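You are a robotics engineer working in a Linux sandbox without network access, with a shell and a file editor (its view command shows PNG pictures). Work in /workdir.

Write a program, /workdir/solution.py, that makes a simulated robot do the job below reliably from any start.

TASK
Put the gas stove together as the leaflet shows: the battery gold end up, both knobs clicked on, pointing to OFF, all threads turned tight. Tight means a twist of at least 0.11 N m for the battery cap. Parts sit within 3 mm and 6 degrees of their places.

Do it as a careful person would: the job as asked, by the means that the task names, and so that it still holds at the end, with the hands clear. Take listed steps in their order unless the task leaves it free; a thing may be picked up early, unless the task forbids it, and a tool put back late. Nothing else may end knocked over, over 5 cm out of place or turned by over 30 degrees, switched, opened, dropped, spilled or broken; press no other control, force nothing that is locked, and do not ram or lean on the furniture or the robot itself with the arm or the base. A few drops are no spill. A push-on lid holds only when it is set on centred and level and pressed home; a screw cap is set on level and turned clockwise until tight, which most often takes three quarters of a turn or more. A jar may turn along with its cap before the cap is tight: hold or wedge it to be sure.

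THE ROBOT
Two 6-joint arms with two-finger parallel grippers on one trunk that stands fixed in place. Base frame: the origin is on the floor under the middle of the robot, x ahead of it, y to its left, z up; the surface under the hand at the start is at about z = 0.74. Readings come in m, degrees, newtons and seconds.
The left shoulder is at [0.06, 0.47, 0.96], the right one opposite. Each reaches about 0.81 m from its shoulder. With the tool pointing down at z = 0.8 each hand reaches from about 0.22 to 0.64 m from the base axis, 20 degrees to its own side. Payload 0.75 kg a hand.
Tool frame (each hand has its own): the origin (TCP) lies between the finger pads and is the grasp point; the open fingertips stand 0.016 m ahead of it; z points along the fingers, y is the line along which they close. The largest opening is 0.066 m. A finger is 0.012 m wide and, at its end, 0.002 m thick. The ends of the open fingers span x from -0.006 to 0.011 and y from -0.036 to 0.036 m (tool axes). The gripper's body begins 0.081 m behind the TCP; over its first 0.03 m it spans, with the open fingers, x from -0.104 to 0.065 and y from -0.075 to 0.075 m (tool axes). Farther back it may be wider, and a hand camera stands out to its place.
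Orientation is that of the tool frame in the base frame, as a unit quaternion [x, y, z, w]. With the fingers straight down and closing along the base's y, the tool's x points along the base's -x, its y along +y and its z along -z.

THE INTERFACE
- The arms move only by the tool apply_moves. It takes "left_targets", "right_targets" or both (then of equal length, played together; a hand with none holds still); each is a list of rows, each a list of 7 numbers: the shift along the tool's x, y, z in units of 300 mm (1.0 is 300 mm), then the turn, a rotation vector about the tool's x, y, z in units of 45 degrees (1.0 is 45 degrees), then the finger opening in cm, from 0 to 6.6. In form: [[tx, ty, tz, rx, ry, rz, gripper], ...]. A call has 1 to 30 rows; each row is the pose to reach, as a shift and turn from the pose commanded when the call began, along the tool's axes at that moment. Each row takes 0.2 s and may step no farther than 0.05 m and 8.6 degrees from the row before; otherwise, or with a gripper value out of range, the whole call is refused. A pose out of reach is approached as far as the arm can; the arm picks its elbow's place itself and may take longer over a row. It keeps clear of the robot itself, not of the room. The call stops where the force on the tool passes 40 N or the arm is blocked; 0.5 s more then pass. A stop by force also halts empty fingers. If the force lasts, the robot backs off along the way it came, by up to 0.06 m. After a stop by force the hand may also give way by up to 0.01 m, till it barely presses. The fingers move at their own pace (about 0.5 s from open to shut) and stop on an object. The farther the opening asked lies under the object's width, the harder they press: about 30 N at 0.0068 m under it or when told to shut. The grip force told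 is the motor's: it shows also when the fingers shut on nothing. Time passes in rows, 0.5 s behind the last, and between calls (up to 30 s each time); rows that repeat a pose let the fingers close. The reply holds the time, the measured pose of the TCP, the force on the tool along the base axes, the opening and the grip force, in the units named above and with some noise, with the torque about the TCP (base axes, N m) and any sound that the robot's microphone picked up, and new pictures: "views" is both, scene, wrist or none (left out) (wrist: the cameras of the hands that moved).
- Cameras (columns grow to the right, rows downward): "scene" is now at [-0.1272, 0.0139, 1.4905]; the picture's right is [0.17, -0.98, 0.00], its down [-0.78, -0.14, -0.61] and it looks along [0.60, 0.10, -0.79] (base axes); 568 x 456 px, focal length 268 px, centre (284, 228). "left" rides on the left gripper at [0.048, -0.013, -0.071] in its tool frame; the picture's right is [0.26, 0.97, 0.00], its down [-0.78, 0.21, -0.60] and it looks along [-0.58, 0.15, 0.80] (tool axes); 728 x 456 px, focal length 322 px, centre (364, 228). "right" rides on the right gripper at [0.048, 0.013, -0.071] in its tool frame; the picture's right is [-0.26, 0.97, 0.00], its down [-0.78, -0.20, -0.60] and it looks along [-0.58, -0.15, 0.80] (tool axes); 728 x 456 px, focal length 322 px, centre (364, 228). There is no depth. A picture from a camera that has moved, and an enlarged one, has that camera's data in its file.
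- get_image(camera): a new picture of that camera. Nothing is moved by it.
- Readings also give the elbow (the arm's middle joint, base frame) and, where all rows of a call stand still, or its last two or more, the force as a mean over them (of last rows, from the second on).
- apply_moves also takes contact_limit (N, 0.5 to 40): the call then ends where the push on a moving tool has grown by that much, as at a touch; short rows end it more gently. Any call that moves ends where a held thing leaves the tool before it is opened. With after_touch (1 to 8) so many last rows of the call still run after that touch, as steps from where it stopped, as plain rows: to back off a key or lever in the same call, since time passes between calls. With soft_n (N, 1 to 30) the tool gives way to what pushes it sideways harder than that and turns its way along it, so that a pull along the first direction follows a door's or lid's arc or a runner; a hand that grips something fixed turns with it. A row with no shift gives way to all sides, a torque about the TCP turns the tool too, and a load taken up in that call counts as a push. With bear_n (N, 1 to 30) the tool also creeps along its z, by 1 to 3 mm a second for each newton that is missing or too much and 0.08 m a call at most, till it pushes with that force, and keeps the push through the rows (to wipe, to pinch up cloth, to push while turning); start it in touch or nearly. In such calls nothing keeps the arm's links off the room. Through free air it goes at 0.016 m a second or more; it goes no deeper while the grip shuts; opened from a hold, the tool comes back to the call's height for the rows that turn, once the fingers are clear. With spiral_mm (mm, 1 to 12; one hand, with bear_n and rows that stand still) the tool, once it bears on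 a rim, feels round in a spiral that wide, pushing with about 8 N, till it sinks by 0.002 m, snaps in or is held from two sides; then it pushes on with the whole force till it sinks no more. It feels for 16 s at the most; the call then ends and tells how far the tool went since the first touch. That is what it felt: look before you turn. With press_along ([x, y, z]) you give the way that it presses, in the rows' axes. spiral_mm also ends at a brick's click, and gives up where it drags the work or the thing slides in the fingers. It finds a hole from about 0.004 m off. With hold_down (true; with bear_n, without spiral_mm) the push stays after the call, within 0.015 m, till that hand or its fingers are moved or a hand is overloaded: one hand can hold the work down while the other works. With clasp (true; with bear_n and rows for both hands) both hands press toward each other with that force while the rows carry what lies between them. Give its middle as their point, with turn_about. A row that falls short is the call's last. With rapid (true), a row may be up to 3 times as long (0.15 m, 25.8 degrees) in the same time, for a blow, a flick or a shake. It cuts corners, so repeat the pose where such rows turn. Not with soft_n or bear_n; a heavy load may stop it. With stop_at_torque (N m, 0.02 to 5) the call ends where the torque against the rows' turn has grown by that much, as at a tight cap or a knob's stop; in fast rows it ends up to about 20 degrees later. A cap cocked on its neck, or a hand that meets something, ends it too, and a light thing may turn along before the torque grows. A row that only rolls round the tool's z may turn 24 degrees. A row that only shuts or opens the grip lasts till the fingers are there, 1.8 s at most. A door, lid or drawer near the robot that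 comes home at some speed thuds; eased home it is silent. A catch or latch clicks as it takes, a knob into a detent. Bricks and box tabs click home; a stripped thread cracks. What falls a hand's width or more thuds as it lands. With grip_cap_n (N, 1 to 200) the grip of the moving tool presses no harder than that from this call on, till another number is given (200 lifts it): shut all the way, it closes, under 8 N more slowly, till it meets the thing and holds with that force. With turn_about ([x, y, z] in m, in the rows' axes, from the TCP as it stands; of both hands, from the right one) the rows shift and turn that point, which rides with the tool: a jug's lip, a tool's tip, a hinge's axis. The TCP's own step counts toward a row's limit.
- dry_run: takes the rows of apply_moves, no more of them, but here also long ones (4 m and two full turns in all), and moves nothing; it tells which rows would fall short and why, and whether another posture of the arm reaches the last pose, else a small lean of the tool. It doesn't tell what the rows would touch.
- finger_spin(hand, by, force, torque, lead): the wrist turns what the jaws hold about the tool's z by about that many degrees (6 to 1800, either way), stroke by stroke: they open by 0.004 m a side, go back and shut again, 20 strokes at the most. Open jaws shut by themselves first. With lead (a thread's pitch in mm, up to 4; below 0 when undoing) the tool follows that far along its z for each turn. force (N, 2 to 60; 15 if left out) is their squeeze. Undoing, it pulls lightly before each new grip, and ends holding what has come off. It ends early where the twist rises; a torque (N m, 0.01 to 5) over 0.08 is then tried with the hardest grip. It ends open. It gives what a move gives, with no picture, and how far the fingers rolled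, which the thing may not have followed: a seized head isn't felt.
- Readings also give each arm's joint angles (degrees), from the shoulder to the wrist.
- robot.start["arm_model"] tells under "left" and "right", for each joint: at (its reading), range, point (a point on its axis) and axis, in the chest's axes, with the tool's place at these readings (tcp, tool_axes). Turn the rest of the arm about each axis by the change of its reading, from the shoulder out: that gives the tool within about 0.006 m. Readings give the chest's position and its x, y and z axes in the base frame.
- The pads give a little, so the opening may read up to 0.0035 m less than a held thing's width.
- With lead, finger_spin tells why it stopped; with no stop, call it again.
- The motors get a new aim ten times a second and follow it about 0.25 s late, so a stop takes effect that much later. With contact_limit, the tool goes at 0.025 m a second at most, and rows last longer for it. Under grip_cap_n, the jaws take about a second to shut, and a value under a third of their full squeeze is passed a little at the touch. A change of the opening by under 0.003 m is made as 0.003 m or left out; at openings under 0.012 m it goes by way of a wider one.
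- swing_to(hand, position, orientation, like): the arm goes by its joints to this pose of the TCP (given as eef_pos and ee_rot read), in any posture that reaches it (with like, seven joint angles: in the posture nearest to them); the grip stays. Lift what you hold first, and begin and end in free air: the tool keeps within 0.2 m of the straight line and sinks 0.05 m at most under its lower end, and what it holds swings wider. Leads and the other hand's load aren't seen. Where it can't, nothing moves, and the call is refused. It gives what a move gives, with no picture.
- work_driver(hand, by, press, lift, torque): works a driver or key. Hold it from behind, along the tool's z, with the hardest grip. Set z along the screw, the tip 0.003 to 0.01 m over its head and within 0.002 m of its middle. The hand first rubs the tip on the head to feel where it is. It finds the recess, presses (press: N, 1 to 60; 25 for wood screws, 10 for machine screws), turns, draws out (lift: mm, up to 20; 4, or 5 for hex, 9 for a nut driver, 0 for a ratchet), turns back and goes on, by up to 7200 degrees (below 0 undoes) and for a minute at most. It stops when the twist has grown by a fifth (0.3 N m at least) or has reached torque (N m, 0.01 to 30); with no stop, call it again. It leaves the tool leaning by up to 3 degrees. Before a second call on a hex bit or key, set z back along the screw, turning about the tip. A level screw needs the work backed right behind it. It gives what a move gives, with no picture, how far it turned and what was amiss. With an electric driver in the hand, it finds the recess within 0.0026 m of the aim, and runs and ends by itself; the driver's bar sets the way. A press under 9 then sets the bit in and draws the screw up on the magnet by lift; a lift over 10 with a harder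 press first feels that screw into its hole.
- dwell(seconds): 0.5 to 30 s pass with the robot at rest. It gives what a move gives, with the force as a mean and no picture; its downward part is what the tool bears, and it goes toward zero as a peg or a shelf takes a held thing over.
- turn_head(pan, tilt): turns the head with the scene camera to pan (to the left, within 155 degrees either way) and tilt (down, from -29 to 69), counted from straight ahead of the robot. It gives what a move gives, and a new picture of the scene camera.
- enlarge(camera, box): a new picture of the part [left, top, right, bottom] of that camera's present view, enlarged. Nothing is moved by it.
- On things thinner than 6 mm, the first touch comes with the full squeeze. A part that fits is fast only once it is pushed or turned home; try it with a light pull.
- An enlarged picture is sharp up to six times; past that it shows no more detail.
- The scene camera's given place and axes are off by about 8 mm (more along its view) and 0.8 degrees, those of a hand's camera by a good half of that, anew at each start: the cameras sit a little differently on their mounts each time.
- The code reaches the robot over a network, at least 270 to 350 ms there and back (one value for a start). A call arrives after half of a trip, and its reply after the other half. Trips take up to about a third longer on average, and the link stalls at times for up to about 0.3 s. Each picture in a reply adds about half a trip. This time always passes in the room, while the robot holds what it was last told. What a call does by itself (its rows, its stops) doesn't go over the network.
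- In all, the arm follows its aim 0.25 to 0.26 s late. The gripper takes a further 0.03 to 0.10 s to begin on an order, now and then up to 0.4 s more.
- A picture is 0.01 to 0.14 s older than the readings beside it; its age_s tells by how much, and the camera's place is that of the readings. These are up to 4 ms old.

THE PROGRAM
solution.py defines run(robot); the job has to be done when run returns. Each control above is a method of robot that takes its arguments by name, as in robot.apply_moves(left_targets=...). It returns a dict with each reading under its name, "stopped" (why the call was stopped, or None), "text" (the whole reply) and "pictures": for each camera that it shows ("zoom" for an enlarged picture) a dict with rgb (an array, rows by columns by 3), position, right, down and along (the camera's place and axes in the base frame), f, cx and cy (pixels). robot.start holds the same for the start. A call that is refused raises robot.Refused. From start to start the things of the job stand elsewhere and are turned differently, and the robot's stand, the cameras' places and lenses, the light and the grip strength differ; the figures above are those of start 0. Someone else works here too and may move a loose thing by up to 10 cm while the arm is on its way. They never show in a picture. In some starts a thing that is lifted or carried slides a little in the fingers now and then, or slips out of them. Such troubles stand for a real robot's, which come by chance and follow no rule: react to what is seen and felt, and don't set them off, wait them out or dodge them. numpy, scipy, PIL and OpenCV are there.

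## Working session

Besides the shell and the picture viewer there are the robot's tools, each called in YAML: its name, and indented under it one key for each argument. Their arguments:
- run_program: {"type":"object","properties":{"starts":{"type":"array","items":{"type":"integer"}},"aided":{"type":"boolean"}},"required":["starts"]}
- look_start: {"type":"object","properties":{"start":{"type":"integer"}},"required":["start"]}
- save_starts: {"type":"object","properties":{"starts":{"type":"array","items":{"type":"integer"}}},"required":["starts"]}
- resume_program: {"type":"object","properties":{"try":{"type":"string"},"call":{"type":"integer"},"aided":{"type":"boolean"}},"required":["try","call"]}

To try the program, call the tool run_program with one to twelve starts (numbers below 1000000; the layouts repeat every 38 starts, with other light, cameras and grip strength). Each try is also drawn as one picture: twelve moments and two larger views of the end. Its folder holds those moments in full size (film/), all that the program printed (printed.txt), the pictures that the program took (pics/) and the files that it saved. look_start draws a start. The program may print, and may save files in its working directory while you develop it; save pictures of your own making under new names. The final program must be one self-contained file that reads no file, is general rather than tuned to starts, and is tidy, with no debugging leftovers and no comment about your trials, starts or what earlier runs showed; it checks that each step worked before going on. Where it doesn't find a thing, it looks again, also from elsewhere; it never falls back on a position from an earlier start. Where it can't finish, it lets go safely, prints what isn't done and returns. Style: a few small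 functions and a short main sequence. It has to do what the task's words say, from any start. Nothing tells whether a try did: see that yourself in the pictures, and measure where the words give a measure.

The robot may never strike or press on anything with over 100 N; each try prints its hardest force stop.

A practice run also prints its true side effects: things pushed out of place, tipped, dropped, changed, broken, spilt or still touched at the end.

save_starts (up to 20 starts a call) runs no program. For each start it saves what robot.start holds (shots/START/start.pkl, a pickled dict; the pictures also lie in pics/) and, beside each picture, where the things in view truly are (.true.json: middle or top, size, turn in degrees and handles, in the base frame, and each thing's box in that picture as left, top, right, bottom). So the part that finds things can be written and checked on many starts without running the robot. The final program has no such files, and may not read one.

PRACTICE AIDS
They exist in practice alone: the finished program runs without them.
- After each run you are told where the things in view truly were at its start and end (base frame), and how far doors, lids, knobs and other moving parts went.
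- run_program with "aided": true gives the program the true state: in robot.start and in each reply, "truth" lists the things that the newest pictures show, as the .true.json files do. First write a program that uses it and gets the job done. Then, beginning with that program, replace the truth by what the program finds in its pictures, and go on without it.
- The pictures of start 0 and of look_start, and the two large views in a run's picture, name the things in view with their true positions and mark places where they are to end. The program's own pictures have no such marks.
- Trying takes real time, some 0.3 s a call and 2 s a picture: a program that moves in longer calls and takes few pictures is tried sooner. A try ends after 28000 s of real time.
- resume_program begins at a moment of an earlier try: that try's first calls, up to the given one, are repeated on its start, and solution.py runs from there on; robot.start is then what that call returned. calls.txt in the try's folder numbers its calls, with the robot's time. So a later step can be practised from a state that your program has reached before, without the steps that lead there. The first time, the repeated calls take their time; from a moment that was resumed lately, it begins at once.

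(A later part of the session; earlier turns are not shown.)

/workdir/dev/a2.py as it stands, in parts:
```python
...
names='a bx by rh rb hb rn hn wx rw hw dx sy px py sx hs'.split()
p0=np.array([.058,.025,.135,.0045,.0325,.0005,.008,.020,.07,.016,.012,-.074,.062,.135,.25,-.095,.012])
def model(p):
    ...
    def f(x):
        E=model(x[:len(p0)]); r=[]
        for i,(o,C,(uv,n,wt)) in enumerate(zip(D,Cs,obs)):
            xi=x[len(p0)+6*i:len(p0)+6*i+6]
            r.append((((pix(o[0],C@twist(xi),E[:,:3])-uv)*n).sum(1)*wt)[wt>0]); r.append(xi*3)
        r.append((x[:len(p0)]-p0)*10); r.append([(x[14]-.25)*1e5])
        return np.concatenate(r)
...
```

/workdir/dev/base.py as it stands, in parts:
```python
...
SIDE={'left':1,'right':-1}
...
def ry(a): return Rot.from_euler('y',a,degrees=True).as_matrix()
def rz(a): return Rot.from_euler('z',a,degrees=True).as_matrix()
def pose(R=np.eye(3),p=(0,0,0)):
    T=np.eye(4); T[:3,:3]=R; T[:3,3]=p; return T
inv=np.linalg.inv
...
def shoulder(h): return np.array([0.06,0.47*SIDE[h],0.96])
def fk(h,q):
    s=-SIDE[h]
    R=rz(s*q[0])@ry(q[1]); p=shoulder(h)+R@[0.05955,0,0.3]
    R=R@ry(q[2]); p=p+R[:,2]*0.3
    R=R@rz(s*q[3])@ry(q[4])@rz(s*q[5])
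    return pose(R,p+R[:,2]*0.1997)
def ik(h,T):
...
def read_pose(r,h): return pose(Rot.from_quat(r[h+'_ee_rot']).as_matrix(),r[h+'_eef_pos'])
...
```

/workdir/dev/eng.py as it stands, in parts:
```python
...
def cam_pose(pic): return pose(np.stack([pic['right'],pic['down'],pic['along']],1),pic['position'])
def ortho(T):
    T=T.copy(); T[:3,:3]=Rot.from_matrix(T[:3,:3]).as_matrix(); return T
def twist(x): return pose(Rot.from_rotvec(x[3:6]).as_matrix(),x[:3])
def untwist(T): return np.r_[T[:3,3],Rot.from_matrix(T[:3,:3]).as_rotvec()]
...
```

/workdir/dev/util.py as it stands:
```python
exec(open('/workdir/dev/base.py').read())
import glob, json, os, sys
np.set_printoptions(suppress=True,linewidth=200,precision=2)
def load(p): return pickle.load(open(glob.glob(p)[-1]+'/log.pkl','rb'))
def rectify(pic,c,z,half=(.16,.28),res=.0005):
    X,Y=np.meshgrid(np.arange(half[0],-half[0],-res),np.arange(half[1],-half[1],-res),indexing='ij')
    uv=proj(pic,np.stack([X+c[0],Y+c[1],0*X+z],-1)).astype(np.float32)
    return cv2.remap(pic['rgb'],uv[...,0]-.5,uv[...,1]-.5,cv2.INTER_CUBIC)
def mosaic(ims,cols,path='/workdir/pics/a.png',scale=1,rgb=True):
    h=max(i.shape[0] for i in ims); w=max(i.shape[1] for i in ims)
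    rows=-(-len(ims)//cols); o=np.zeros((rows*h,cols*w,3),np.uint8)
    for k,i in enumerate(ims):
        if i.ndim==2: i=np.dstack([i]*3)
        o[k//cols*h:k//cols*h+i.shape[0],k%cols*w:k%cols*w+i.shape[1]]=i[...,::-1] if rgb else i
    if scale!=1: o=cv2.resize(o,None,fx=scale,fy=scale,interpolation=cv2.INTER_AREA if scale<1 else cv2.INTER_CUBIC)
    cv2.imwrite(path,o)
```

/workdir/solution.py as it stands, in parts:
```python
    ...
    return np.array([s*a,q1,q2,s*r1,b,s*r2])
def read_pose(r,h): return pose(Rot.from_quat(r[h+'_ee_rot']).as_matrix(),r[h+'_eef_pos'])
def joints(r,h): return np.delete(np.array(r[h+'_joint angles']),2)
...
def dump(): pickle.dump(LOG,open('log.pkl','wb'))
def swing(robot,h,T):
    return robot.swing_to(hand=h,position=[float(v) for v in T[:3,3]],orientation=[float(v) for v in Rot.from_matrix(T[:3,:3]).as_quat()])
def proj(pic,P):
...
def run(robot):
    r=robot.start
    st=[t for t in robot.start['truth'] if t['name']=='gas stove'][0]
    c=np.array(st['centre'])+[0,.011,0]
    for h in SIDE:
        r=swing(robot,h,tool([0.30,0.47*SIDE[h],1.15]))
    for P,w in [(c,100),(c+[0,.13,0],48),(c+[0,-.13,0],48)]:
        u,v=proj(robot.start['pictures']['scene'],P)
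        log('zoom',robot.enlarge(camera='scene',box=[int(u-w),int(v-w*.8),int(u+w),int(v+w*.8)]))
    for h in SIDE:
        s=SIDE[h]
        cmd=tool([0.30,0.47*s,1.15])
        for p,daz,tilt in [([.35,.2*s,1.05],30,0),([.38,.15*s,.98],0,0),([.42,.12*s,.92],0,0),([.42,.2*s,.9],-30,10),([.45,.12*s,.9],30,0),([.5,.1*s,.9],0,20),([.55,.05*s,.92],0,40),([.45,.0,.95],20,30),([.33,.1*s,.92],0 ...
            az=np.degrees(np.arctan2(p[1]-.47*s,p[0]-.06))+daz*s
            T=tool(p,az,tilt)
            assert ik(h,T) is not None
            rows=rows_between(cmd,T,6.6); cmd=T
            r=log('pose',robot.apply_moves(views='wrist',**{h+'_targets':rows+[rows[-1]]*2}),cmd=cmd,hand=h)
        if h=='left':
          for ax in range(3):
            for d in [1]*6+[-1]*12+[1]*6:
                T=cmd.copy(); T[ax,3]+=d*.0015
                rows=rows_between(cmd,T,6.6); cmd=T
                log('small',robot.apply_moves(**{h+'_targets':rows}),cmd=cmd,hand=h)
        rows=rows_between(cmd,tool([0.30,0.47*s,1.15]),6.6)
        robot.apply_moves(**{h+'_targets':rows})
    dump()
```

View /workdir/pics/a.png

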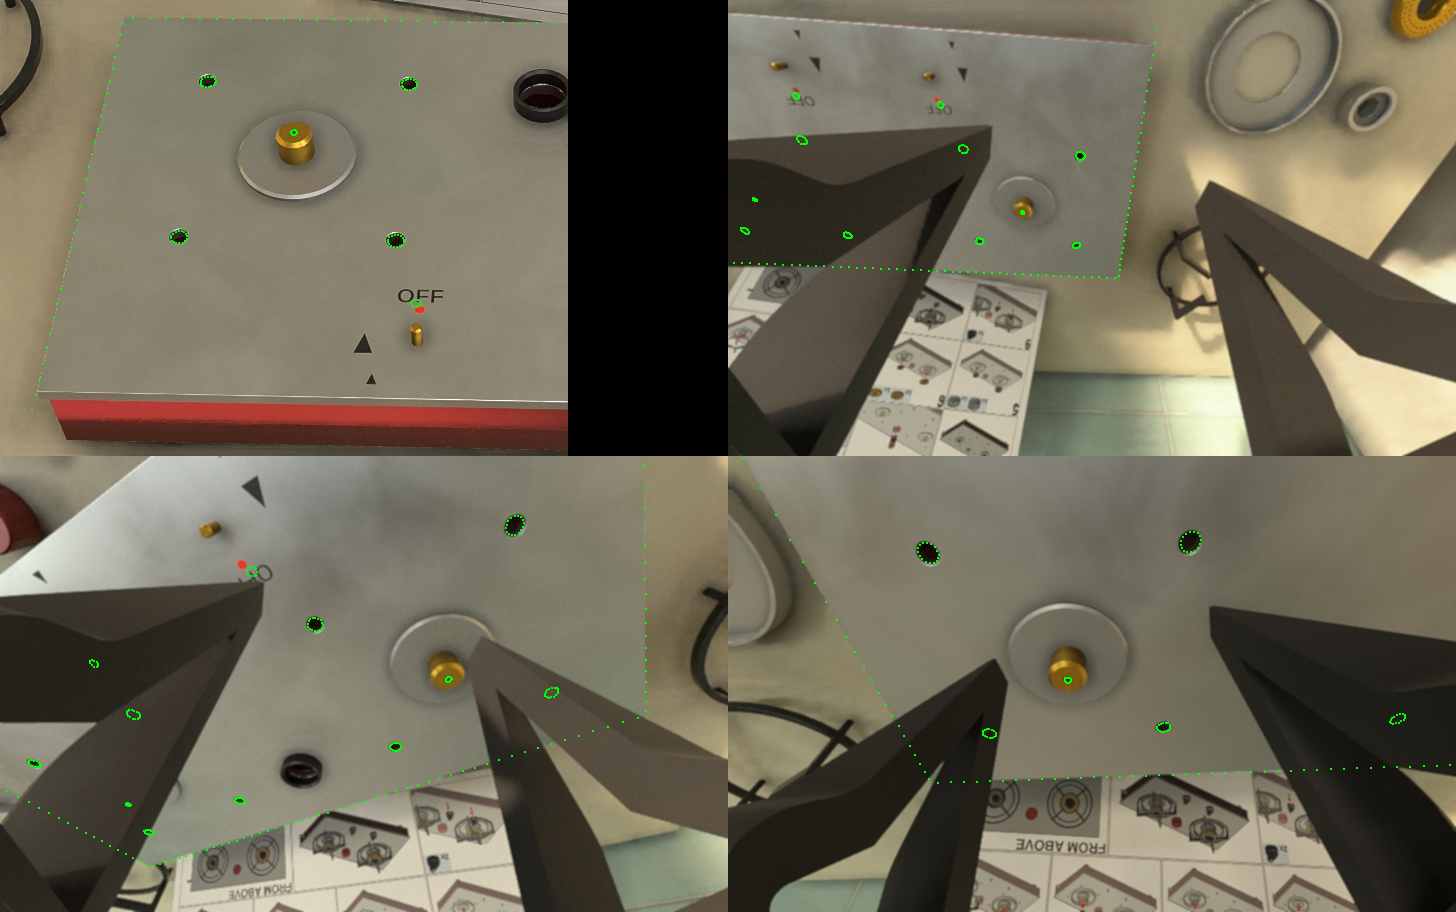

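```bash
cd /workdir; sed -i 's/^Z=.814/Z=.81/' dev/a1.py; python3 dev/a1.py >/dev/null; sed -i 's/-.074,.062/-.079,.06/; s/r.append(\[(x\[14\]-.25)\*1e5\])/r.append([(x[14]-.25)*1e5,(x[1]-.025)*1e5])/' dev/a2.py; python3 dev/a2.py | tail -1
cat > dev/a3.py <<'EOF'
exec(open('/workdir/dev/util.py').read()); exec(open('/workdir/dev/eng.py').read())
D=pickle.load(open('dev/a2.pkl','rb'))
def links(h,q):
    s=-SIDE[h]; out=[]
    R=rz(s*q[0]); p=shoulder(h); out.append((p,R[:,2]*s)); R=R@ry(q[1]); out.append((p,R[:,1]))
    p=p+R@[.05955,0,.3]; R=R@ry(q[2]); out.append((p,R[:,1])); p=p+R[:,2]*.3
    R=R@rz(s*q[3]); out.append((p,R[:,2]*s)); R=R@ry(q[4]); out.append((p,R[:,1])); R=R@rz(s*q[5]); out.append((p,R[:,2]*s))
    return out,p+R[:,2]*.1997
def grav(h,q):
    J,t=links(h,q); e=J[2][0]; w=J[3][0]; s=J[0][0]
    M=[((s+e)/2,.8,1),((e+w)/2,.9,2),(w+(t-w)*.5,.75,4)]
    return np.array([sum(np.cross(c-p,[0,0,-9.81*m])@a for c,m,l in M if l>=j) for j,(p,a) in enumerate(J)])
for c in (.465,.515):
  for h in SIDE:
    O=[o for o in D if o[3][0]==c and h in o[4]['pictures']]
    Q=[ik(h,read_pose(o[4],h)) for o in O]
    M=inv(read_pose(O[0][4],h))@ortho(cam_pose(O[0][0]))
    for flex in (0,1):
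        def f(x):
            r=[]
            for o,q in zip(O,Q):
                C=fk(h,q+x[:6]+flex*x[12:18]*grav(h,q))@M@twist(x[6:12])
                e=untwist(inv(o[1]@pose(p=[0,0,.15]))@C@pose(p=[0,0,.15])); r+=[e[:3]*1e3,np.degrees(e[3:])*3]
            return np.concatenate(r+[x[:6]/3,x[6:9]/.004,x[9:12]/.008,x[12:]/1])
        s=least_squares(f,np.zeros(18),loss='soft_l1'); R=s.fun[:6*len(O)].reshape(-1,6)
        print(c,h,len(O),'dq',s.x[:6],'mount',s.x[6:9]*1e3,np.degrees(s.x[9:12]),'flex',s.x[12:],'rms',np.sqrt((R**2).mean(0))/[1,1,1,3,3,3])
    print(R/[1,1,1,3,3,3])
print(M)
EOF
python3 dev/a3.py
```

```text
2 0.1639014659099534 {'a': 58.02, 'bx': 25.0, 'by': 135.0, 'rh': 4.33, 'rb': 32.5, 'hb': 0.5, 'rn': 8.0, 'hn': 20.62, 'wx': 70.0, 'rw': 16.0, 'hw': 12.0, 'dx': -79.08, 'sy': 61.45, 'px': 135.17, 'py': 250.0, 'sx': -95.0, 'hs': 12.0}
0.465 left 9 dq [ 0.03 -0.44  0.53  0.71 -1.04  2.13] mount [-3.36  1.31  0.46] [-0.23  0.38  0.22] flex [0. 0. 0. 0. 0. 0.] rms [0.52 0.4  0.45 0.08 0.1  0.1 ]
0.465 left 9 dq [ 0.05 -0.93  0.36  0.65 -1.11  2.17] mount [-3.42  1.18  1.16] [-0.15  0.35  0.21] flex [-0.    0.05  0.08 -0.12  0.27  0.  ] rms [0.5  0.35 0.38 0.08 0.07 0.07]
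[[ 0.12  0.64  0.48  0.07  0.07  0.1 ]
 [ 0.53 -0.3  -0.15 -0.07  0.03 -0.05]
 [-0.26 -0.06 -0.01  0.   -0.03 -0.02]
 [-0.2  -0.05  0.15 -0.13 -0.03  0.1 ]
 [-0.85 -0.09 -0.34 -0.04  0.    0.06]
 [ 0.06 -0.39  0.78  0.04 -0.16 -0.09]
 [ 1.04 -0.34 -0.12  0.    0.01 -0.1 ]
 [ 0.14  0.53 -0.41  0.15 -0.03 -0.05]
 [-0.27  0.08 -0.31  0.03 -0.07 -0.06]]
0.465 right 8 dq [ 0.88 -1.29  2.04 -0.73 -3.84  0.09] mount [-1.69 -5.27 -2.74] [-0.17  0.04  0.06] flex [0. 0. 0. 0. 0. 0.] rms [1.17 1.07 0.62 0.12 0.14 0.09]
0.465 right 8 dq [ 0.93 -1.76  0.57 -0.83 -3.85  0.18] mount [-1.88 -5.57 -1.54] [-0.06  0.09  0.1 ] flex [-0.    0.03  0.47 -0.17 -0.1   0.  ] rms [1.14 0.83 0.7  0.14 0.13 0.06]
[[-0.26  0.02 -0.15 -0.03 -0.14 -0.07]
 [ 0.2  -0.56 -0.16 -0.14 -0.01  0.04]
 [ 1.56  1.4  -0.16  0.02 -0.07 -0.05]
 [-0.05 -0.35  1.06  0.27  0.28  0.08]
 [-2.27 -1.12 -1.25  0.04 -0.05 -0.1 ]
 [-0.18  0.64  0.25 -0.05  0.11  0.06]
 [ 1.6   1.14  0.99 -0.13 -0.05 -0.01]
 [-0.41 -0.38 -0.36  0.18 -0.1  -0.01]]
0.515 left 10 dq [-0.05 -0.4   0.35  0.8  -0.91  1.  ] mount [-4.73 -2.52  5.4 ] [-0.09  0.06  0.06] flex [0. 0. 0. 0. 0. 0.] rms [0.67 0.59 0.29 0.07 0.09 0.08]
0.515 left 10 dq [-0.03 -0.63  0.25  0.76 -0.95  1.04] mount [-4.61 -2.45  5.64] [-0.05  0.04  0.04] flex [-0.    0.02  0.05 -0.08 -0.13  0.  ] rms [0.66 0.56 0.3  0.07 0.09 0.07]
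[[ 0.44 -0.23  0.2  -0.02 -0.08  0.07]
 [ 0.07  0.41 -0.06  0.06  0.08  0.06]
 [ 0.02 -0.09 -0.39 -0.05  0.   -0.11]
 [-1.18  0.44 -0.29 -0.09  0.15 -0.08]
 [-0.6   0.51 -0.32  0.14 -0.01 -0.1 ]
 [-0.51 -0.56  0.64  0.06 -0.09  0.11]
 [ 1.25 -0.55 -0.06 -0.    0.05  0.01]
 [-0.27 -0.36 -0.2  -0.08 -0.03 -0.04]
 [ 0.51  1.28  0.12  0.01 -0.18  0.06]
 [ 0.51 -0.27  0.21  0.05  0.03 -0.01]]
0.515 right 9 dq [ 1.21  0.9  -1.19 -3.42  1.63 -0.33] mount [ 3.79 -0.4  -4.8 ] [-0.23  0.1   0.02] flex [0. 0. 0. 0. 0. 0.] rms [1.02 0.64 0.52 0.12 0.13 0.08]
0.515 right 9 dq [ 1.21  0.87 -1.24 -3.43  1.63 -0.32] mount [ 3.78 -0.45 -4.71] [-0.23  0.1   0.03] flex [-0.    0.    0.01 -0.1   0.06  0.  ] rms [1.03 0.64 0.51 0.12 0.13 0.07]
[[-2.1   0.78  0.58  0.25  0.05 -0.05]
 [-0.54  0.13  0.42  0.02  0.12  0.01]
 [ 0.18 -0.42  0.5  -0.06  0.2  -0.06]
 [-1.01 -1.36  0.26  0.15  0.04 -0.09]
 [ 0.74 -0.2   0.17  0.07 -0.17  0.06]
 [-0.13  0.31 -0.54 -0.01 -0.14  0.15]
 [ 1.09  0.81 -0.02 -0.13  0.04 -0.04]
 [-0.29 -0.49 -1.01 -0.04 -0.19 -0.04]
 [ 1.41  0.19 -0.41 -0.09  0.04  0.06]]
[[-0.25 -0.78 -0.58  0.05]
 [ 0.97 -0.2  -0.15  0.01]
 [ 0.   -0.6   0.8  -0.07]
 [ 0.    0.    0.    1.  ]]
```

```bash
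cd /workdir; python3 - <<'EOF'
src=open('dev/a3.py').read().split('for c in (.465')[0]
exec(src)
def tau(d,h):
    q=ik(h,read_pose(d,h)); J,t=links(h,q)
    return np.array([np.cross(t-p,d[h+'_wrist_force'])@a+np.array(d[h+'_wrist_torque'])@a for p,a in J])
L=load('runs/005_start10')
S=[d for d in L if 'cmd' in d and d['hand']=='left']
A=np.array([ik('left',read_pose(d,'left'))-ik('left',d['cmd']) for d in S]); T=np.array([tau(d,'left') for d in S]); G=np.array([grav('left',ik('left',read_pose(d,'left'))) for d in S])
for j in range(6):
    X=np.stack([T[:,j],G[:,j],np.ones(len(S))],1); c=np.linalg.lstsq(X,A[:,j],rcond=None)[0]; print(j,'deg/Nm, deg/grav, const',c,'res',np.std(A[:,j]-X@c),'tau range',T[:,j].min().round(2),T[:,j].max().round(2),'G',G[:,j].min().round(2),G[:,j].max().round(2))
for c in (.465,.515):
  for h in SIDE:
    O=[o for o in D if o[3][0]==c and h in o[4]['pictures']]
    Q=[ik(h,read_pose(o[4],h)) for o in O]; TT=[tau(o[4],h) for o in O]
    M=inv(read_pose(O[0][4],h))@ortho(cam_pose(O[0][0]))
    def f(x):
            r=[]
            for o,q,t in zip(O,Q,TT):
                C=fk(h,q+x[:6]+x[12:18]*np.tanh(t/[.5,1,.5,.05,.05,.02]))@M@twist(x[6:12])
                e=untwist(inv(o[1]@pose(p=[0,0,.15]))@C@pose(p=[0,0,.15])); r+=[e[:3]*1e3,np.degrees(e[3:])*3]
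            return np.concatenate(r+[x[:6]/10,x[6:9]/.01,x[9:12]/.02,x[12:]/1])
    s=least_squares(f,np.zeros(18),loss='soft_l1'); R=s.fun[:6*len(O)].reshape(-1,6)
    print(c,h,len(O),'dq',s.x[:6],'mount',s.x[6:9]*1e3,np.degrees(s.x[9:12]),'play',s.x[12:],'rms',np.sqrt((R**2).mean(0))/[1,1,1,3,3,3])
EOF
```

```text
0 deg/Nm, deg/grav, const [0.24 0.   0.03] res 0.20739572334717396 tau range -0.84 0.65 G 0.0 0.0
1 deg/Nm, deg/grav, const [-0.26  0.13  0.36] res 0.5947511583395474 tau range -1.11 1.81 G 3.8 8.5
2 deg/Nm, deg/grav, const [ 0.25  0.88 -2.55] res 0.2067064218090685 tau range -2.65 3.06 G 3.22 3.8
3 deg/Nm, deg/grav, const [-0.27  1.4  -0.04] res 0.16959458165053343 tau range -0.26 0.24 G -0.11 0.14
4 deg/Nm, deg/grav, const [-0.06  0.25  0.03] res 0.18808392943320362 tau range -2.04 1.98 G -0.02 0.45
5 deg/Nm, deg/grav, const [ 4.36  0.   -0.02] res 0.17946297225562174 tau range -0.1 0.1 G 0.0 0.0
0.465 left 9 dq [ 0.03 -0.51  0.64  0.7  -1.14  2.18] mount [-3.54  1.57  0.41] [-0.22  0.36  0.28] play [ 0.03  0.04  0.04 -0.03 -0.01 -0.04] rms [0.45 0.28 0.46 0.09 0.09 0.09]
0.465 right 8 dq [ 0.86 -1.35  2.16 -0.73 -4.    0.1 ] mount [-1.59 -4.88 -2.64] [-0.15  0.06  0.07] play [ 0.09 -0.1   0.16 -0.07  0.04 -0.01] rms [0.84 0.49 0.6  0.14 0.15 0.08]
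0.515 left 10 dq [-0.07 -0.28  0.45  0.78 -1.06  1.02] mount [-5.1  -1.99  4.71] [-0.1   0.02  0.07] play [-0.09 -0.2   0.09 -0.03 -0.    0.03] rms [0.53 0.44 0.24 0.06 0.09 0.08]
0.515 right 9 dq [ 1.23  0.9  -1.31 -3.45  1.84 -0.29] mount [ 3.73 -0.77 -4.47] [-0.33  0.16  0.06] play [ 0.22  0.1  -0.05 -0.12 -0.02  0.06] rms [0.82 0.58 0.45 0.13 0.13 0.07]
```

```bash
cd /workdir; python3 - <<'EOF'
src=open('dev/a3.py').read().split('for c in (.465')[0]
exec(src)
def tau(d,h,mode):
    q=ik(h,read_pose(d,h)); J,t=links(h,q)
    F=np.array(d[h+'_wrist_force']); M=np.array(d[h+'_wrist_torque'])
    return np.array([[np.cross(t-p,F)@a,np.cross(J[3][0]-p,F)@a,M@a] for p,a in J])
for run in ('runs/005_start10','runs/005_start16'):
  L=load(run)
  S=[d for d in L if 'cmd' in d and d['hand']=='left']
  A=np.array([ik('left',read_pose(d,'left'))-ik('left',d['cmd']) for d in S]); T=np.array([tau(d,'left',0) for d in S]); G=np.array([grav('left',ik('left',read_pose(d,'left'))) for d in S])
  for j in range(6):
    X=np.column_stack([T[:,j],G[:,j],np.ones(len(S))]); c=np.linalg.lstsq(X,A[:,j],rcond=None)[0]; print(j,c,'res',np.std(A[:,j]-X@c).round(2),np.std(A[:,j]).round(2))
  X=np.column_stack([A,G[:,1],np.ones(len(S))])
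  for name in ('force','torque'):
    Y=np.array([d['left_wrist_'+name] for d in S])[13:]; c=np.linalg.lstsq(X[13:],Y,rcond=None)[0]; print(name,c.T,'res',np.std(Y-X[13:]@c,0))
EOF
```

```text
0 [-0.42  0.52 -2.87  0.   -0.01] res 0.13 0.22
1 [-0.16  0.59 -0.82  0.11  0.26] res 0.17 0.63
2 [ 0.16  0.27 -0.33  0.89 -2.6 ] res 0.19 0.52
3 [-0.28  0.   -0.13  1.37 -0.04] res 0.17 0.17
4 [-0.01 -0.    1.93  0.17  0.03] res 0.15 0.21
5 [ 0.   -0.    4.36  0.   -0.02] res 0.18 0.29
force [[  0.66   2.92  -6.42  -0.4   -5.1   -1.31  -0.72   6.8 ]
 [ -0.97  -4.08   8.23  -0.51   4.95  -0.07   3.12 -26.88]
 [  1.17  -1.97  -2.7    0.31  -1.43  -0.95  -3.51  33.3 ]] res [1.05 1.43 0.45]
torque [[ 0.05 -0.01 -0.1  -0.07  0.01 -0.06 -0.01  0.16]
 [-0.05 -0.02 -0.06 -0.04  0.01  0.    0.08 -0.61]
 [ 0.19  0.    0.02  0.1   0.09  0.06 -0.14  1.18]] res [0.04 0.03 0.02]
0 [-1.76  1.99 -3.91  0.    0.02] res 0.15 0.26
1 [-0.04  0.63  0.22  0.15 -0.22] res 0.18 0.65
2 [ 0.13  0.34  0.81 -0.31  1.69] res 0.25 0.45
3 [-0.26  0.    0.39  1.45 -0.07] res 0.12 0.13
4 [ 0.   -0.    0.92  0.7  -0.  ] res 0.16 0.18
5 [-0.   -0.    4.44  0.    0.09] res 0.15 0.25
force [[ -2.72   2.37  -7.75   0.55 -10.03   1.66  -0.42   6.78]
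 [  4.27  -3.26  11.3   -4.28  14.63  -6.22  -3.82  27.15]
 [ -0.43  -1.77  -2.83   0.81  -2.48   0.87  -0.17   5.2 ]] res [1.21 1.65 0.56]
torque [[-0.03 -0.01 -0.11  0.16 -0.01  0.15 -0.03  0.38]
 [-0.05 -0.02 -0.1   0.18 -0.05  0.07  0.    0.09]
 [ 0.11  0.02  0.01  0.01 -0.02  0.05  0.18 -1.52]] res [0.04 0.03 0.02]
```

```bash
cd /workdir; df -h . | tail -1
cat > dev/core.py <<'EOF'
import cv2
import numpy as np
from scipy.optimize import least_squares
from scipy.spatial.transform import Rotation

inv, norm = np.linalg.inv, np.linalg.norm
SIDE = {"left": 1, "right": -1}
TABLE, HOB = 0.74, 0.81          # heights of the table and of the stove's top plate
OPEN = 0.066


class Trouble(Exception):
    """A step did not work out."""


# ---------------------------------------------------------------- geometry

def turn(axis, degrees):
    c, s = np.cos(np.radians(degrees)), np.sin(np.radians(degrees))
    i, j = {"x": (1, 2), "y": (2, 0), "z": (0, 1)}[axis]
    T = np.eye(4)
    T[i, i], T[i, j], T[j, i], T[j, j] = c, -s, s, c
    return T


def shift(x=0.0, y=0.0, z=0.0):
    T = np.eye(4)
    T[:3, 3] = x, y, z
    return T


def twist(v):
    T = shift(*v[:3])
    T[:3, :3] = Rotation.from_rotvec(v[3:]).as_matrix()
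    return T


def untwist(T):
    return np.r_[T[:3, 3], Rotation.from_matrix(T[:3, :3]).as_rotvec()]


def carry(T, points):
    return np.asarray(points) @ T[:3, :3].T + T[:3, 3]


def heading(T):
    return np.degrees(np.arctan2(T[1, 0] - T[0, 1], T[0, 0] + T[1, 1]))


def lean(T):
    return np.degrees(np.arccos(np.clip(T[2, 2], -1, 1)))


def tool(point, azimuth=0.0, tilt=0.0):
    """Fingers down, tipped forward by tilt towards the azimuth, closing level."""
    return shift(*point) @ turn("z", azimuth) @ turn("y", 180 - tilt)


def between(A, B, step, angle):
    """Poses on the straight way from A to B, at most step and angle apart."""
    spin = untwist(inv(A) @ B)[3:]
    n = int(max(norm(B[:3, 3] - A[:3, 3]) / step, np.degrees(norm(spin)) / angle)) + 1
    return [shift(*(B[:3, 3] - A[:3, 3]) * k / n) @ A @ twist(np.r_[0, 0, 0, spin * k / n])
            for k in range(1, n + 1)]


UPPER, FORE, HAND = (0.05955, 0.0, 0.3), 0.3, 0.1997


def shoulder(side):
    return np.array([0.06, 0.47 * SIDE[side], 0.96])


def forward(side, q):
    return (shift(*shoulder(side)) @ turn("z", q[0]) @ turn("y", q[1]) @ shift(*UPPER) @ turn("y", q[2])
            @ shift(z=FORE) @ turn("z", q[3]) @ turn("y", q[4]) @ turn("z", q[5]) @ shift(z=HAND))


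def inverse(side, T):
    """Joint angles (elbow up) for a tool pose; the arm is stretched if the pose is too far."""
    w = T[:3, 3] - HAND * T[:3, 2] - shoulder(side)
    upper, crook = norm(UPPER), np.arctan2(UPPER[0], UPPER[2])
    bend = np.arccos(np.clip((w @ w - upper ** 2 - FORE ** 2) / (2 * upper * FORE), -1, 1))
    lift = np.arctan2(norm(w[:2]), w[2]) - np.arctan2(FORE * np.sin(bend), upper + FORE * np.cos(bend))
    q = np.degrees([np.arctan2(w[1], w[0]), lift - crook, bend + crook])
    R = (turn("z", q[0]) @ turn("y", q[1] + q[2])).T @ T
    wrist = np.arctan2(R[1, 2], R[0, 2]), np.arccos(np.clip(R[2, 2], -1, 1)), np.arctan2(R[2, 1], -R[2, 0])
    return np.r_[q, np.degrees(wrist)]


# ---------------------------------------------------------------- outlines

def circle(x, y, z, r, n=24, sign=0):
    """Edge samples: point, tangent, and +1 / -1 if the outside is the brighter / darker side."""
    a = (np.arange(n) + 0.5) * 2 * np.pi / n
    c, s, o = np.cos(a), np.sin(a), np.ones(n)
    return np.stack([x + r * c, y + r * s, z * o, -s, c, 0 * o, sign * o], 1)


def line(a, b, n, sign=0):
    a, b = np.array(a, float), np.array(b, float)
    points = a + (b - a) * (np.arange(n)[:, None] + 0.5) / n
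    return np.hstack([points, np.tile([*(b - a) / norm(b - a), sign], (n, 1))])


BURNER = {"left": (0.025, 0.135), "right": (0.025, -0.135)}
HOLES = np.array([(x + i, y + j, 0) for x, y in BURNER.values() for i in (0.058, -0.058) for j in (0.058, -0.058)])
STOVE_EDGES = np.vstack(
    [circle(*hole, 0.00433, 16, 1) for hole in HOLES]
    + [circle(-0.079, y, 0, 0.0026, 8) for y in (0.0615, -0.0615)]
    + [line((0.135, y, 0), (-0.135, y, 0), 24) for y in (0.25, -0.25)]
    + [line((0.135, 0.25, 0), (0.135, -0.25, 0), 40)])


# ---------------------------------------------------------------- pictures

def camera_pose(picture):
    T = shift(*picture["position"])
    axes = np.stack([picture["right"], picture["down"], picture["along"]], 1)
    T[:3, :3] = Rotation.from_matrix(axes).as_matrix()
    return T


class View:
    """A picture with the best known pose of its camera."""

    def __init__(self, picture, pose):
        self.pose, self.f = pose, picture["f"]
        self.centre = np.array([picture["cx"], picture["cy"]])
        self.rgb = picture["rgb"]
        self.tone = cv2.GaussianBlur(np.sqrt(self.rgb.astype(np.float32) + 4), (0, 0), 0.8)
        self.clear = np.pad(np.ones(np.subtract(self.rgb.shape[:2], 6), np.uint8), 3)

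    def pixel(self, points):
        p = carry(inv(self.pose), points)
        return p[..., :2] / np.maximum(p[..., 2:], 1e-3) * self.f + self.centre

    def ground(self, pixels, z):
        rays = np.insert((pixels - self.centre) / self.f, 2, 1, axis=-1) @ self.pose[:3, :3].T
        return self.pose[:3, 3] + rays * (z - self.pose[2, 3]) / np.minimum(rays[..., 2:], -1e-6)

    def sample(self, image, pixels):
        grid = np.float32(pixels - 0.5).reshape(-1, pixels.shape[-2], 2)
        values = cv2.remap(image, grid, None, cv2.INTER_LINEAR)
        return values.reshape(pixels.shape[:-1] + image.shape[2:])

    def normals(self, T, edges):
        at = self.pixel(carry(T, edges[:, :3]))
        along = self.pixel(carry(T, edges[:, :3] + 1e-4 * edges[:, 3:6])) - at
        along /= norm(along, axis=1, keepdims=True) + 1e-12
        return at, along @ [[0, 1], [-1, 0]]

    def nearest_edges(self, T, edges, reach):
        """For each sample the place, normal and weight of the picture's edge next to it."""
        at, across = self.normals(T, edges)
        steps = np.arange(-reach - 1, reach + 1.1, 0.5)
        comb = at[:, None] + steps[:, None] * across[:, None]
        along = across[:, None, ::-1] * [1, -1]
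        profile = sum(self.sample(self.tone, comb + k * along) for k in (-1, 0, 1)) / 3
        slope = profile[:, 2:] - profile[:, :-2]
        size = norm(slope, axis=2) / 1.73 * (slope.sum(2) * edges[:, 6:7] >= 0)
        peak = (size[:, 1:-1] >= size[:, 2:]) & (size[:, 1:-1] > size[:, :-2])
        merit = size[:, 1:-1] * peak * np.exp(-0.5 * (steps[2:-2] / (0.6 * reach)) ** 2)
        best = merit.argmax(1)
        a, b, c = (size[np.arange(len(at)), best + k] for k in range(3))
        offset = steps[best + 2] + np.clip(0.25 * (a - c) / np.minimum(a - 2 * b + c, -1e-6), -0.5, 0.5)
        seen = self.sample(self.clear, comb[:, [0, len(steps) // 2, -1]]).all(1)
        weight = np.clip((b - 0.1) / 0.4, 0, 1) * (merit.max(1) > 0) * seen
        return at + offset[:, None] * across, across, weight, seen

    def holes(self):
        """Places on the hob's plane of dark round spots as large as the holes for the pan supports."""
        grey = self.tone.mean(2) ** 2
        dark = grey < 0.55 * cv2.morphologyEx(grey, cv2.MORPH_CLOSE, np.ones((45, 45), np.uint8))
        found = []
        for contour in cv2.findContours(np.uint8(dark), cv2.RETR_LIST, cv2.CHAIN_APPROX_NONE)[0]:
            rim = self.ground(contour[:, 0] + 0.5, HOB)
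            radii = norm(rim - rim.mean(0), axis=1)
            if len(rim) > 7 and 0.0022 < radii.mean() < 0.0065 and radii.std() < 0.25 * radii.mean():
                found.append(rim.mean(0))
        return np.reshape(found, (-1, 3))


def fit(views, outline, T, slack, reaches=(5, 3, 2, 2)):
    """Moves the pose T, within its slack, until the outline lies on the views' edges.

    Returns the pose, its information matrix and the share of the outline that was found.
    """
    start, x, prior = T, np.zeros(6), np.diag(np.maximum(slack, 1e-6) ** -2.0)
    for reach in reaches:
        rows, misses, weights, seen = [], [], [], 0
        for view in views:
            edges = outline(carry(inv(T), view.pose[:3, 3]))
            found, across, weight, clear = view.nearest_edges(T, edges, reach)
            gaps = [((view.pixel(carry(start @ twist(x + dx), edges[:, :3])) - found) * across).sum(1)
                    for dx in np.vstack([np.zeros(6), 1e-5 * np.eye(6)])]
            rows.append((np.array(gaps[1:]) - gaps[0]).T / 1e-5)
            misses.append(gaps[0])
            weights.append(weight)
            seen += clear.sum()
        J, miss, weight, dx = np.vstack(rows), np.hstack(misses), np.hstack(weights), np.zeros(6)
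        for scale in reach * np.array([1, 0.5, 0.3, 0.25, 0.25]):
            w = weight / (1 + ((miss + J @ dx) / scale) ** 2) ** 2
            information = J.T @ (J * w[:, None]) + prior
            dx = -np.linalg.solve(information, J.T @ (w * miss) + prior @ x)
        x = x + dx
        T = start @ twist(x)
    return T, information, (weight * (abs(miss + J @ dx) < 1)).sum() / max(seen, 1)


def match_holes(view, stove, reach):
    """The stove's pose as this view has it, roughly, from the holes in its top."""
    spots, holes = view.holes(), carry(stove, HOLES)
    guesses = [s - h for s in spots for h in holes if norm(s - h) < reach]
    if not guesses:
        return stove, 0

    def gaps(guess):
        return norm(spots[:, None] - holes - guess, axis=2)

    guess = max(guesses, key=lambda g: np.exp(-(gaps(g).min(0) / 0.015) ** 2).sum() - 0.3 * norm(g) / reach)
    paired = gaps(guess).min(0) < 0.03
    pixels = view.pixel(spots[gaps(guess).argmin(0)[paired]])
    eye = view.pose

    def moved(x):
        return shift(*guess) @ eye @ twist(x) @ inv(eye) @ stove

    def misfit(x):
        return np.r_[(view.pixel(carry(moved(x), HOLES[paired])) - pixels).ravel(), x[:3] / 0.01, x[3:] / 0.05]

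    result = least_squares(misfit, np.zeros(6), loss="soft_l1")
    return moved(result.x), int((norm(result.fun[:-6].reshape(-1, 2), axis=1) < 4).sum())


# ---------------------------------------------------------------- arms

FRICTION = np.array([0.28, 0.8, 0.6, 0.25, 0.25, 0.35])     # degrees by which a moving joint trails its aim
FINGER = np.array([(x, y, z) for z, xs, ys in ((0.016, (-0.006, 0.006), (0, 0.003)),
                                               (-0.06, (-0.02, 0.03), (0, 0.04))) for x in xs for y in ys])


class Arm:
    """One arm, driven in true poses: its joint offsets, sag and friction are made up for."""

    def __init__(self, robot, side):
        self.robot, self.side = robot, side
        self.offsets, self.mount_error = np.zeros(6), np.zeros(6)
        self.grip = OPEN
        self.take(robot.start)
        self.mount = inv(self.read) @ camera_pose(robot.start["pictures"][side])
        self.aim = forward(side, self.joints - self.sag(self.joints))
        self.sightings = []

    def take(self, reply):
        self.reply = reply
        self.read = shift(*reply[self.side + "_eef_pos"])
        self.read[:3, :3] = Rotation.from_quat(reply[self.side + "_ee_rot"]).as_matrix()
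        self.joints = inverse(self.side, self.read)
        self.width = reply[self.side + "_width"]
        self.force = np.array(reply[self.side + "_wrist_force"])

    @property
    def pose(self):
        return forward(self.side, self.joints + self.offsets)

    def sag(self, q):
        reach = forward(self.side, q) @ [0, 0, -0.1, 1]
        return np.array([0, 2.3 * norm(reach[:2] - shoulder(self.side)[:2]), 0.7, 0, 0.1, 0])

    def send(self, aims, **options):
        """Plays the aims, 30 at a time; tells why the arm stopped, if it did."""
        for first in range(0, len(aims), 30):
            steps = [untwist(inv(self.aim) @ aim) for aim in aims[first:first + 30]]
            rows = [[*map(float, s[:3] / 0.3), *map(float, np.degrees(s[3:]) / 45), 100 * self.grip] for s in steps]
            self.take(self.robot.apply_moves(**{self.side + "_targets": rows}, **options))
            self.aim = aims[first:first + 30][-1]
            if self.reply["stopped"]:
                return self.reply["stopped"]

    def move(self, *goals, step=0.035, angle=7.0, rest=0, **options):
        """Straight from goal to goal."""
        q, aims, pose = self.joints, [], self.pose
        trail = np.clip(inverse(self.side, self.aim) + self.sag(q) - q, -FRICTION, FRICTION)
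        last = self.aim
        for goal in goals:
            for pose in between(pose, goal, step, angle):
                previous, q = q, inverse(self.side, pose) - self.offsets
                trail = np.clip(trail + 4 * (q - previous), -FRICTION, FRICTION)
                aims += between(last, forward(self.side, q - self.sag(q) + trail), 0.048, 8.4)
                last = aims[-1]
        return self.send(aims + aims[-1:] * rest, **options)

    def settle(self, goal, within=0.0007, tries=6):
        """Small corrections until the tool is at the goal."""
        for _ in range(tries):
            miss = goal[:3, 3] - self.pose[:3, 3]
            if norm(miss * [1, 1, 0.6]) < within and norm(untwist(inv(self.pose) @ goal)[3:]) < 0.015:
                break
            error = inverse(self.side, goal) - self.offsets - self.joints
            aim = inverse(self.side, self.aim)
            trail = aim + self.sag(self.joints) - self.joints
            wanted = np.sign(error) * np.maximum(np.sign(error) * trail,
                                                 np.minimum(0.8 * FRICTION, np.sign(error) * trail + 4 * abs(error)))
            self.send(between(self.aim, forward(self.side, aim + wanted - trail + 0.8 * error), 0.048, 8.4))

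    def look(self, picture=None):
        picture = picture or self.robot.get_image(camera=self.side)["pictures"][self.side]
        view = View(picture, self.pose @ self.mount @ twist(self.mount_error))
        view.finger_pose = self.pose
        return view


def locate_stove(view, stove, reach):
    rough, holes = match_holes(view, stove, reach)
    pose, information, share = fit([view], lambda eye: STOVE_EDGES, rough, np.r_[[0.01] * 3, [0.05] * 3])
    return pose, information, holes


def calibrate(arms, stove):
    """Joint offsets, camera mounts and the stove's place that explain the hands' views of the stove."""
    def unpack(x):
        for k, arm in enumerate(arms):
            arm.offsets, arm.mount_error = x[12 * k:12 * k + 6], x[12 * k + 6:12 * k + 12]
        return stove @ shift(*x[-4:-1]) @ turn("z", x[-1])

    def misfit(x):
        placed, out = unpack(x), [x / spread]
        for arm in arms:
            for q, seen, whiten in arm.sightings:
                camera = forward(arm.side, q + arm.offsets) @ arm.mount @ twist(arm.mount_error)
                out.append(whiten @ untwist(inv(camera @ seen) @ placed))
        return np.concatenate(out)

    spread = np.r_[np.tile([2, 2, 2, 3, 3, 3] + [0.004] * 3 + [0.006] * 3, len(arms)), 0.02, 0.02, 0.001, 2]
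    start = np.r_[np.concatenate([np.r_[arm.offsets, arm.mount_error] for arm in arms]), np.zeros(4)]
    result = least_squares(misfit, start, x_scale=spread, loss="soft_l1", max_nfev=15)
    return unpack(result.x)


def sight_stove(arm, stove):
    view = arm.look()
    pose, information, holes = locate_stove(view, stove, 0.055)
    if holes >= 3:
        about_tool = inv(pose) @ arm.pose
        play = np.zeros((6, 6))
        for k, size in enumerate([0.0005] * 3 + [0.0015] * 3):
            effect = untwist(about_tool @ twist(size * np.eye(6)[k]) @ inv(about_tool))
            play += np.outer(effect, effect)
        whiten = inv(np.linalg.cholesky(inv(information) + play))
        arm.sightings.append((arm.joints, inv(view.pose) @ pose, whiten))
    return holes >= 3


def parked(side):
    return tool((0.30, 0.47 * SIDE[side], 1.13))


def table_view(robot, pose=None, zoom=3):
    """The head camera's enlarged pictures of the table, joined into one."""
    base = robot.start["pictures"]["scene"]
    height, width = base["rgb"].shape[:2]
    corners = View(base, camera_pose(base)).pixel([(x, y, TABLE) for x in (0.2, 0.92) for y in (-0.68, 0.72)])
    left, top = np.maximum(corners.min(0), 0).astype(int)
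    right, bottom = np.minimum(corners.max(0), (width, height)).astype(int)
    w, h = width / zoom, height / zoom
    joined = np.zeros((zoom * height, zoom * width, 3), np.uint8)
    for u in np.linspace(left, right - w, int(np.ceil((right - left) / (w - 4)))):
        for v in np.linspace(top, bottom - h, int(np.ceil((bottom - top) / (h - 4)))):
            tile = robot.enlarge(camera="scene", box=[u, v, u + w, v + h])["pictures"]["zoom"]
            k = zoom * base["f"] / tile["f"]
            warp = np.array([[k, 0, zoom * base["cx"] - k * (tile["cx"] - 0.5) - 0.5],
                             [0, k, zoom * base["cy"] - k * (tile["cy"] - 0.5) - 0.5]])
            cv2.warpAffine(tile["rgb"], warp, joined.shape[1::-1], joined, cv2.INTER_LINEAR, cv2.BORDER_TRANSPARENT)
    picture = {"rgb": joined, **{key: zoom * base[key] for key in ("f", "cx", "cy")}}
    return View(picture, camera_pose(base) if pose is None else pose)


def bearing(side, point):
    way = np.asarray(point)[:2] - shoulder(side)[:2]
    return np.degrees(np.arctan2(way[1], way[0]))


def set_up(robot):
    arms = {side: Arm(robot, side) for side in SIDE}
    for arm in arms.values():
        arm.move(parked(arm.side))
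    view = table_view(robot)
    seen, _, holes = locate_stove(view, shift(0.5, 0, HOB), 0.4)
    if holes < 6:
        raise Trouble("the stove is not in sight")
    stove = shift(seen[0, 3], seen[1, 3], HOB) @ turn("z", heading(seen))
    for side, arm in arms.items():
        burner = carry(stove, (*BURNER[side], 0))
        for back, up, swing, tilt in ((0.15, 0.17, 0, 0), (0.13, 0.11, 50, 0), (0.13, 0.11, -50, 0), (0.14, 0.05, 0, 30),
                                      (0.10, 0.20, 20, -15), (0.13, 0.07, -25, 15), (0.11, 0.08, 25, 5)):
            azimuth = bearing(side, burner) + swing
            point = burner + turn("z", azimuth)[:3, :3] @ [-back + 0.03, 0, up]
            arm.move(tool(point, azimuth, tilt), rest=1)
            if sight_stove(arm, stove):
                stove = calibrate(list(arms.values()), stove)
        arm.move(shift(z=0.1) @ arm.pose, parked(side))
    view.pose = stove @ inv(seen) @ view.pose
    return arms, stove, view
EOF
cat > dev/wrap.py <<'EOF'


# ---- development wrapper
import pickle as _pickle, traceback as _tb, time as _time, zlib as _zlib
_LOG = []
class _Rec:
    def __init__(s, r): s._r = r; s.start = r.start; s.Refused = r.Refused; s._add('start', {}, r.start)
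    def _add(s, name, kw, rep):
        d = {k: v for k, v in rep.items() if k != 'pictures'}
        d['pictures'] = {k: {**{a: b for a, b in p.items() if a != 'rgb'}, 'crc': _zlib.crc32(np.ascontiguousarray(p['rgb']).tobytes())} for k, p in (rep.get('pictures') or {}).items()}
        _LOG.append((name, kw, d))
    def __getattr__(s, name):
        def call(**kw):
            rep = getattr(s._r, name)(**kw); s._add(name, kw, rep); return rep
        return call
def note(*a):
    np.set_printoptions(suppress=True, linewidth=200, precision=2)
    print('[%d]' % (len(_LOG) - 1), *a)
_run = run
def run(robot):
    try: _run(_Rec(robot))
    except Exception: print(_tb.format_exc())
    finally: _pickle.dump(_LOG, open('log.pkl', 'wb'))
EOF
cat > dev/e3.py <<'EOF'

def truth(robot,name):
    return [t for t in robot.start['truth'] if t['name']==name]
def zoom_at(robot,arm,P,r):
    view=View(robot.start['pictures'][arm.side],arm.pose@arm.mount@twist(arm.mount_error))
    u,v=view.pixel(P); w=max(r*view.f/norm(P-view.pose[:3,3])*1.3,38)
    u=np.clip(u,1.6*w,728-1.6*w); v=np.clip(v,w,456-w)
    return robot.enlarge(camera=arm.side,box=[float(x) for x in (u-1.6*w,v-w,u+1.6*w,v+w)])
def run(robot):
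    arms,stove,view=set_up(robot)
    note('stove',stove[:3,3]*1e3,heading(stove),truth(robot,'gas stove')[0]['centre'])
    for a in arms.values(): note(a.side,len(a.sightings),a.offsets,a.mount_error[:3]*1e3,np.degrees(a.mount_error[3:]))
    a=arms['left']
    for T in [tool((.35,.4,.9)),tool((.4,.2,.9),-40),tool((.402,.2,.897),-40),tool((.402,.203,.89),-40),tool((.5,.1,.9),-40,25),tool((.5,.1,.88),-40,25)]:
        a.move(T); note('move',(a.pose-T)[:3,3]*1e3)
        for k in range(4):
            a.settle(T,.0005,1); note('   settle',(a.pose-T)[:3,3]*1e3,inverse('left',a.pose)-inverse('left',T))
    # stove features, close
    for P,r in [((.025,.135,.01),.035),((-.095,.061,.005),.012),((.07,0,.005),.022)]:
        P=carry(stove,P)
        for az,tilt,back in [(0,0,.0),(0,30,.05)]:
            az=bearing('left',P)
            p=P+turn('z',az)[:3,:3]@[-back-(.1 if r==.022 else 0)*(tilt==0),0,.045]
            a.move(shift(z=.03)@a.pose,tool(p,az,tilt),rest=1); zoom_at(robot,a,P,r); note('shot',P,tilt)
    a.move(shift(z=.1)@a.pose,tool((.33,.1,1.0),0,0))
    for g in (.066,.04,.02,0):
        a.grip=g; a.send([a.aim]*4); robot.get_image(camera='left'); note('fingers',a.width)
        u,v=View(robot.start['pictures']['scene'],view.pose).pixel(a.pose[:3,3]+[0,0,.06])
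        if g in(.066,0): robot.enlarge(camera='scene',box=[u-70,v-56,u+70,v+56])
    a.grip=OPEN
    a.move(tool((.33,.1,1.0),90,0),rest=1); robot.enlarge(camera='scene',box=[u-70,v-56,u+70,v+56])
    a.move(parked('left'))
    for t in robot.start['truth']:
        if t['name'] in('gas stove','stove leaflet'): continue
        P=np.array(t['centre']); a=arms['left' if P[1]>0 else 'right']; az=bearing(a.side,P); r=t['size'][0]/2
        for tilt,back,up in [(-10,0.0,.06+r*.5),(25,.03+r,.06)] if r<.08 else [(0,.1,.13),(20,.13,.08)]:
            p=P+turn('z',az)[:3,:3]@[-back,0,up]
            a.move(shift(z=.95-a.pose[2,3])@a.pose,tool((*p[:2],.95),az,tilt),tool(p,az,tilt),rest=1)
            zoom_at(robot,a,P,r) if r<.06 else robot.get_image(camera=a.side)
            note('part',t['name'],P*1e3)
        a.move(shift(z=.95-a.pose[2,3])@a.pose,parked(a.side))
EOF
cat dev/core.py dev/e3.py dev/wrap.py > solution.py
```

```text
/dev/vda        252G  2.2G   80G   3% /
```

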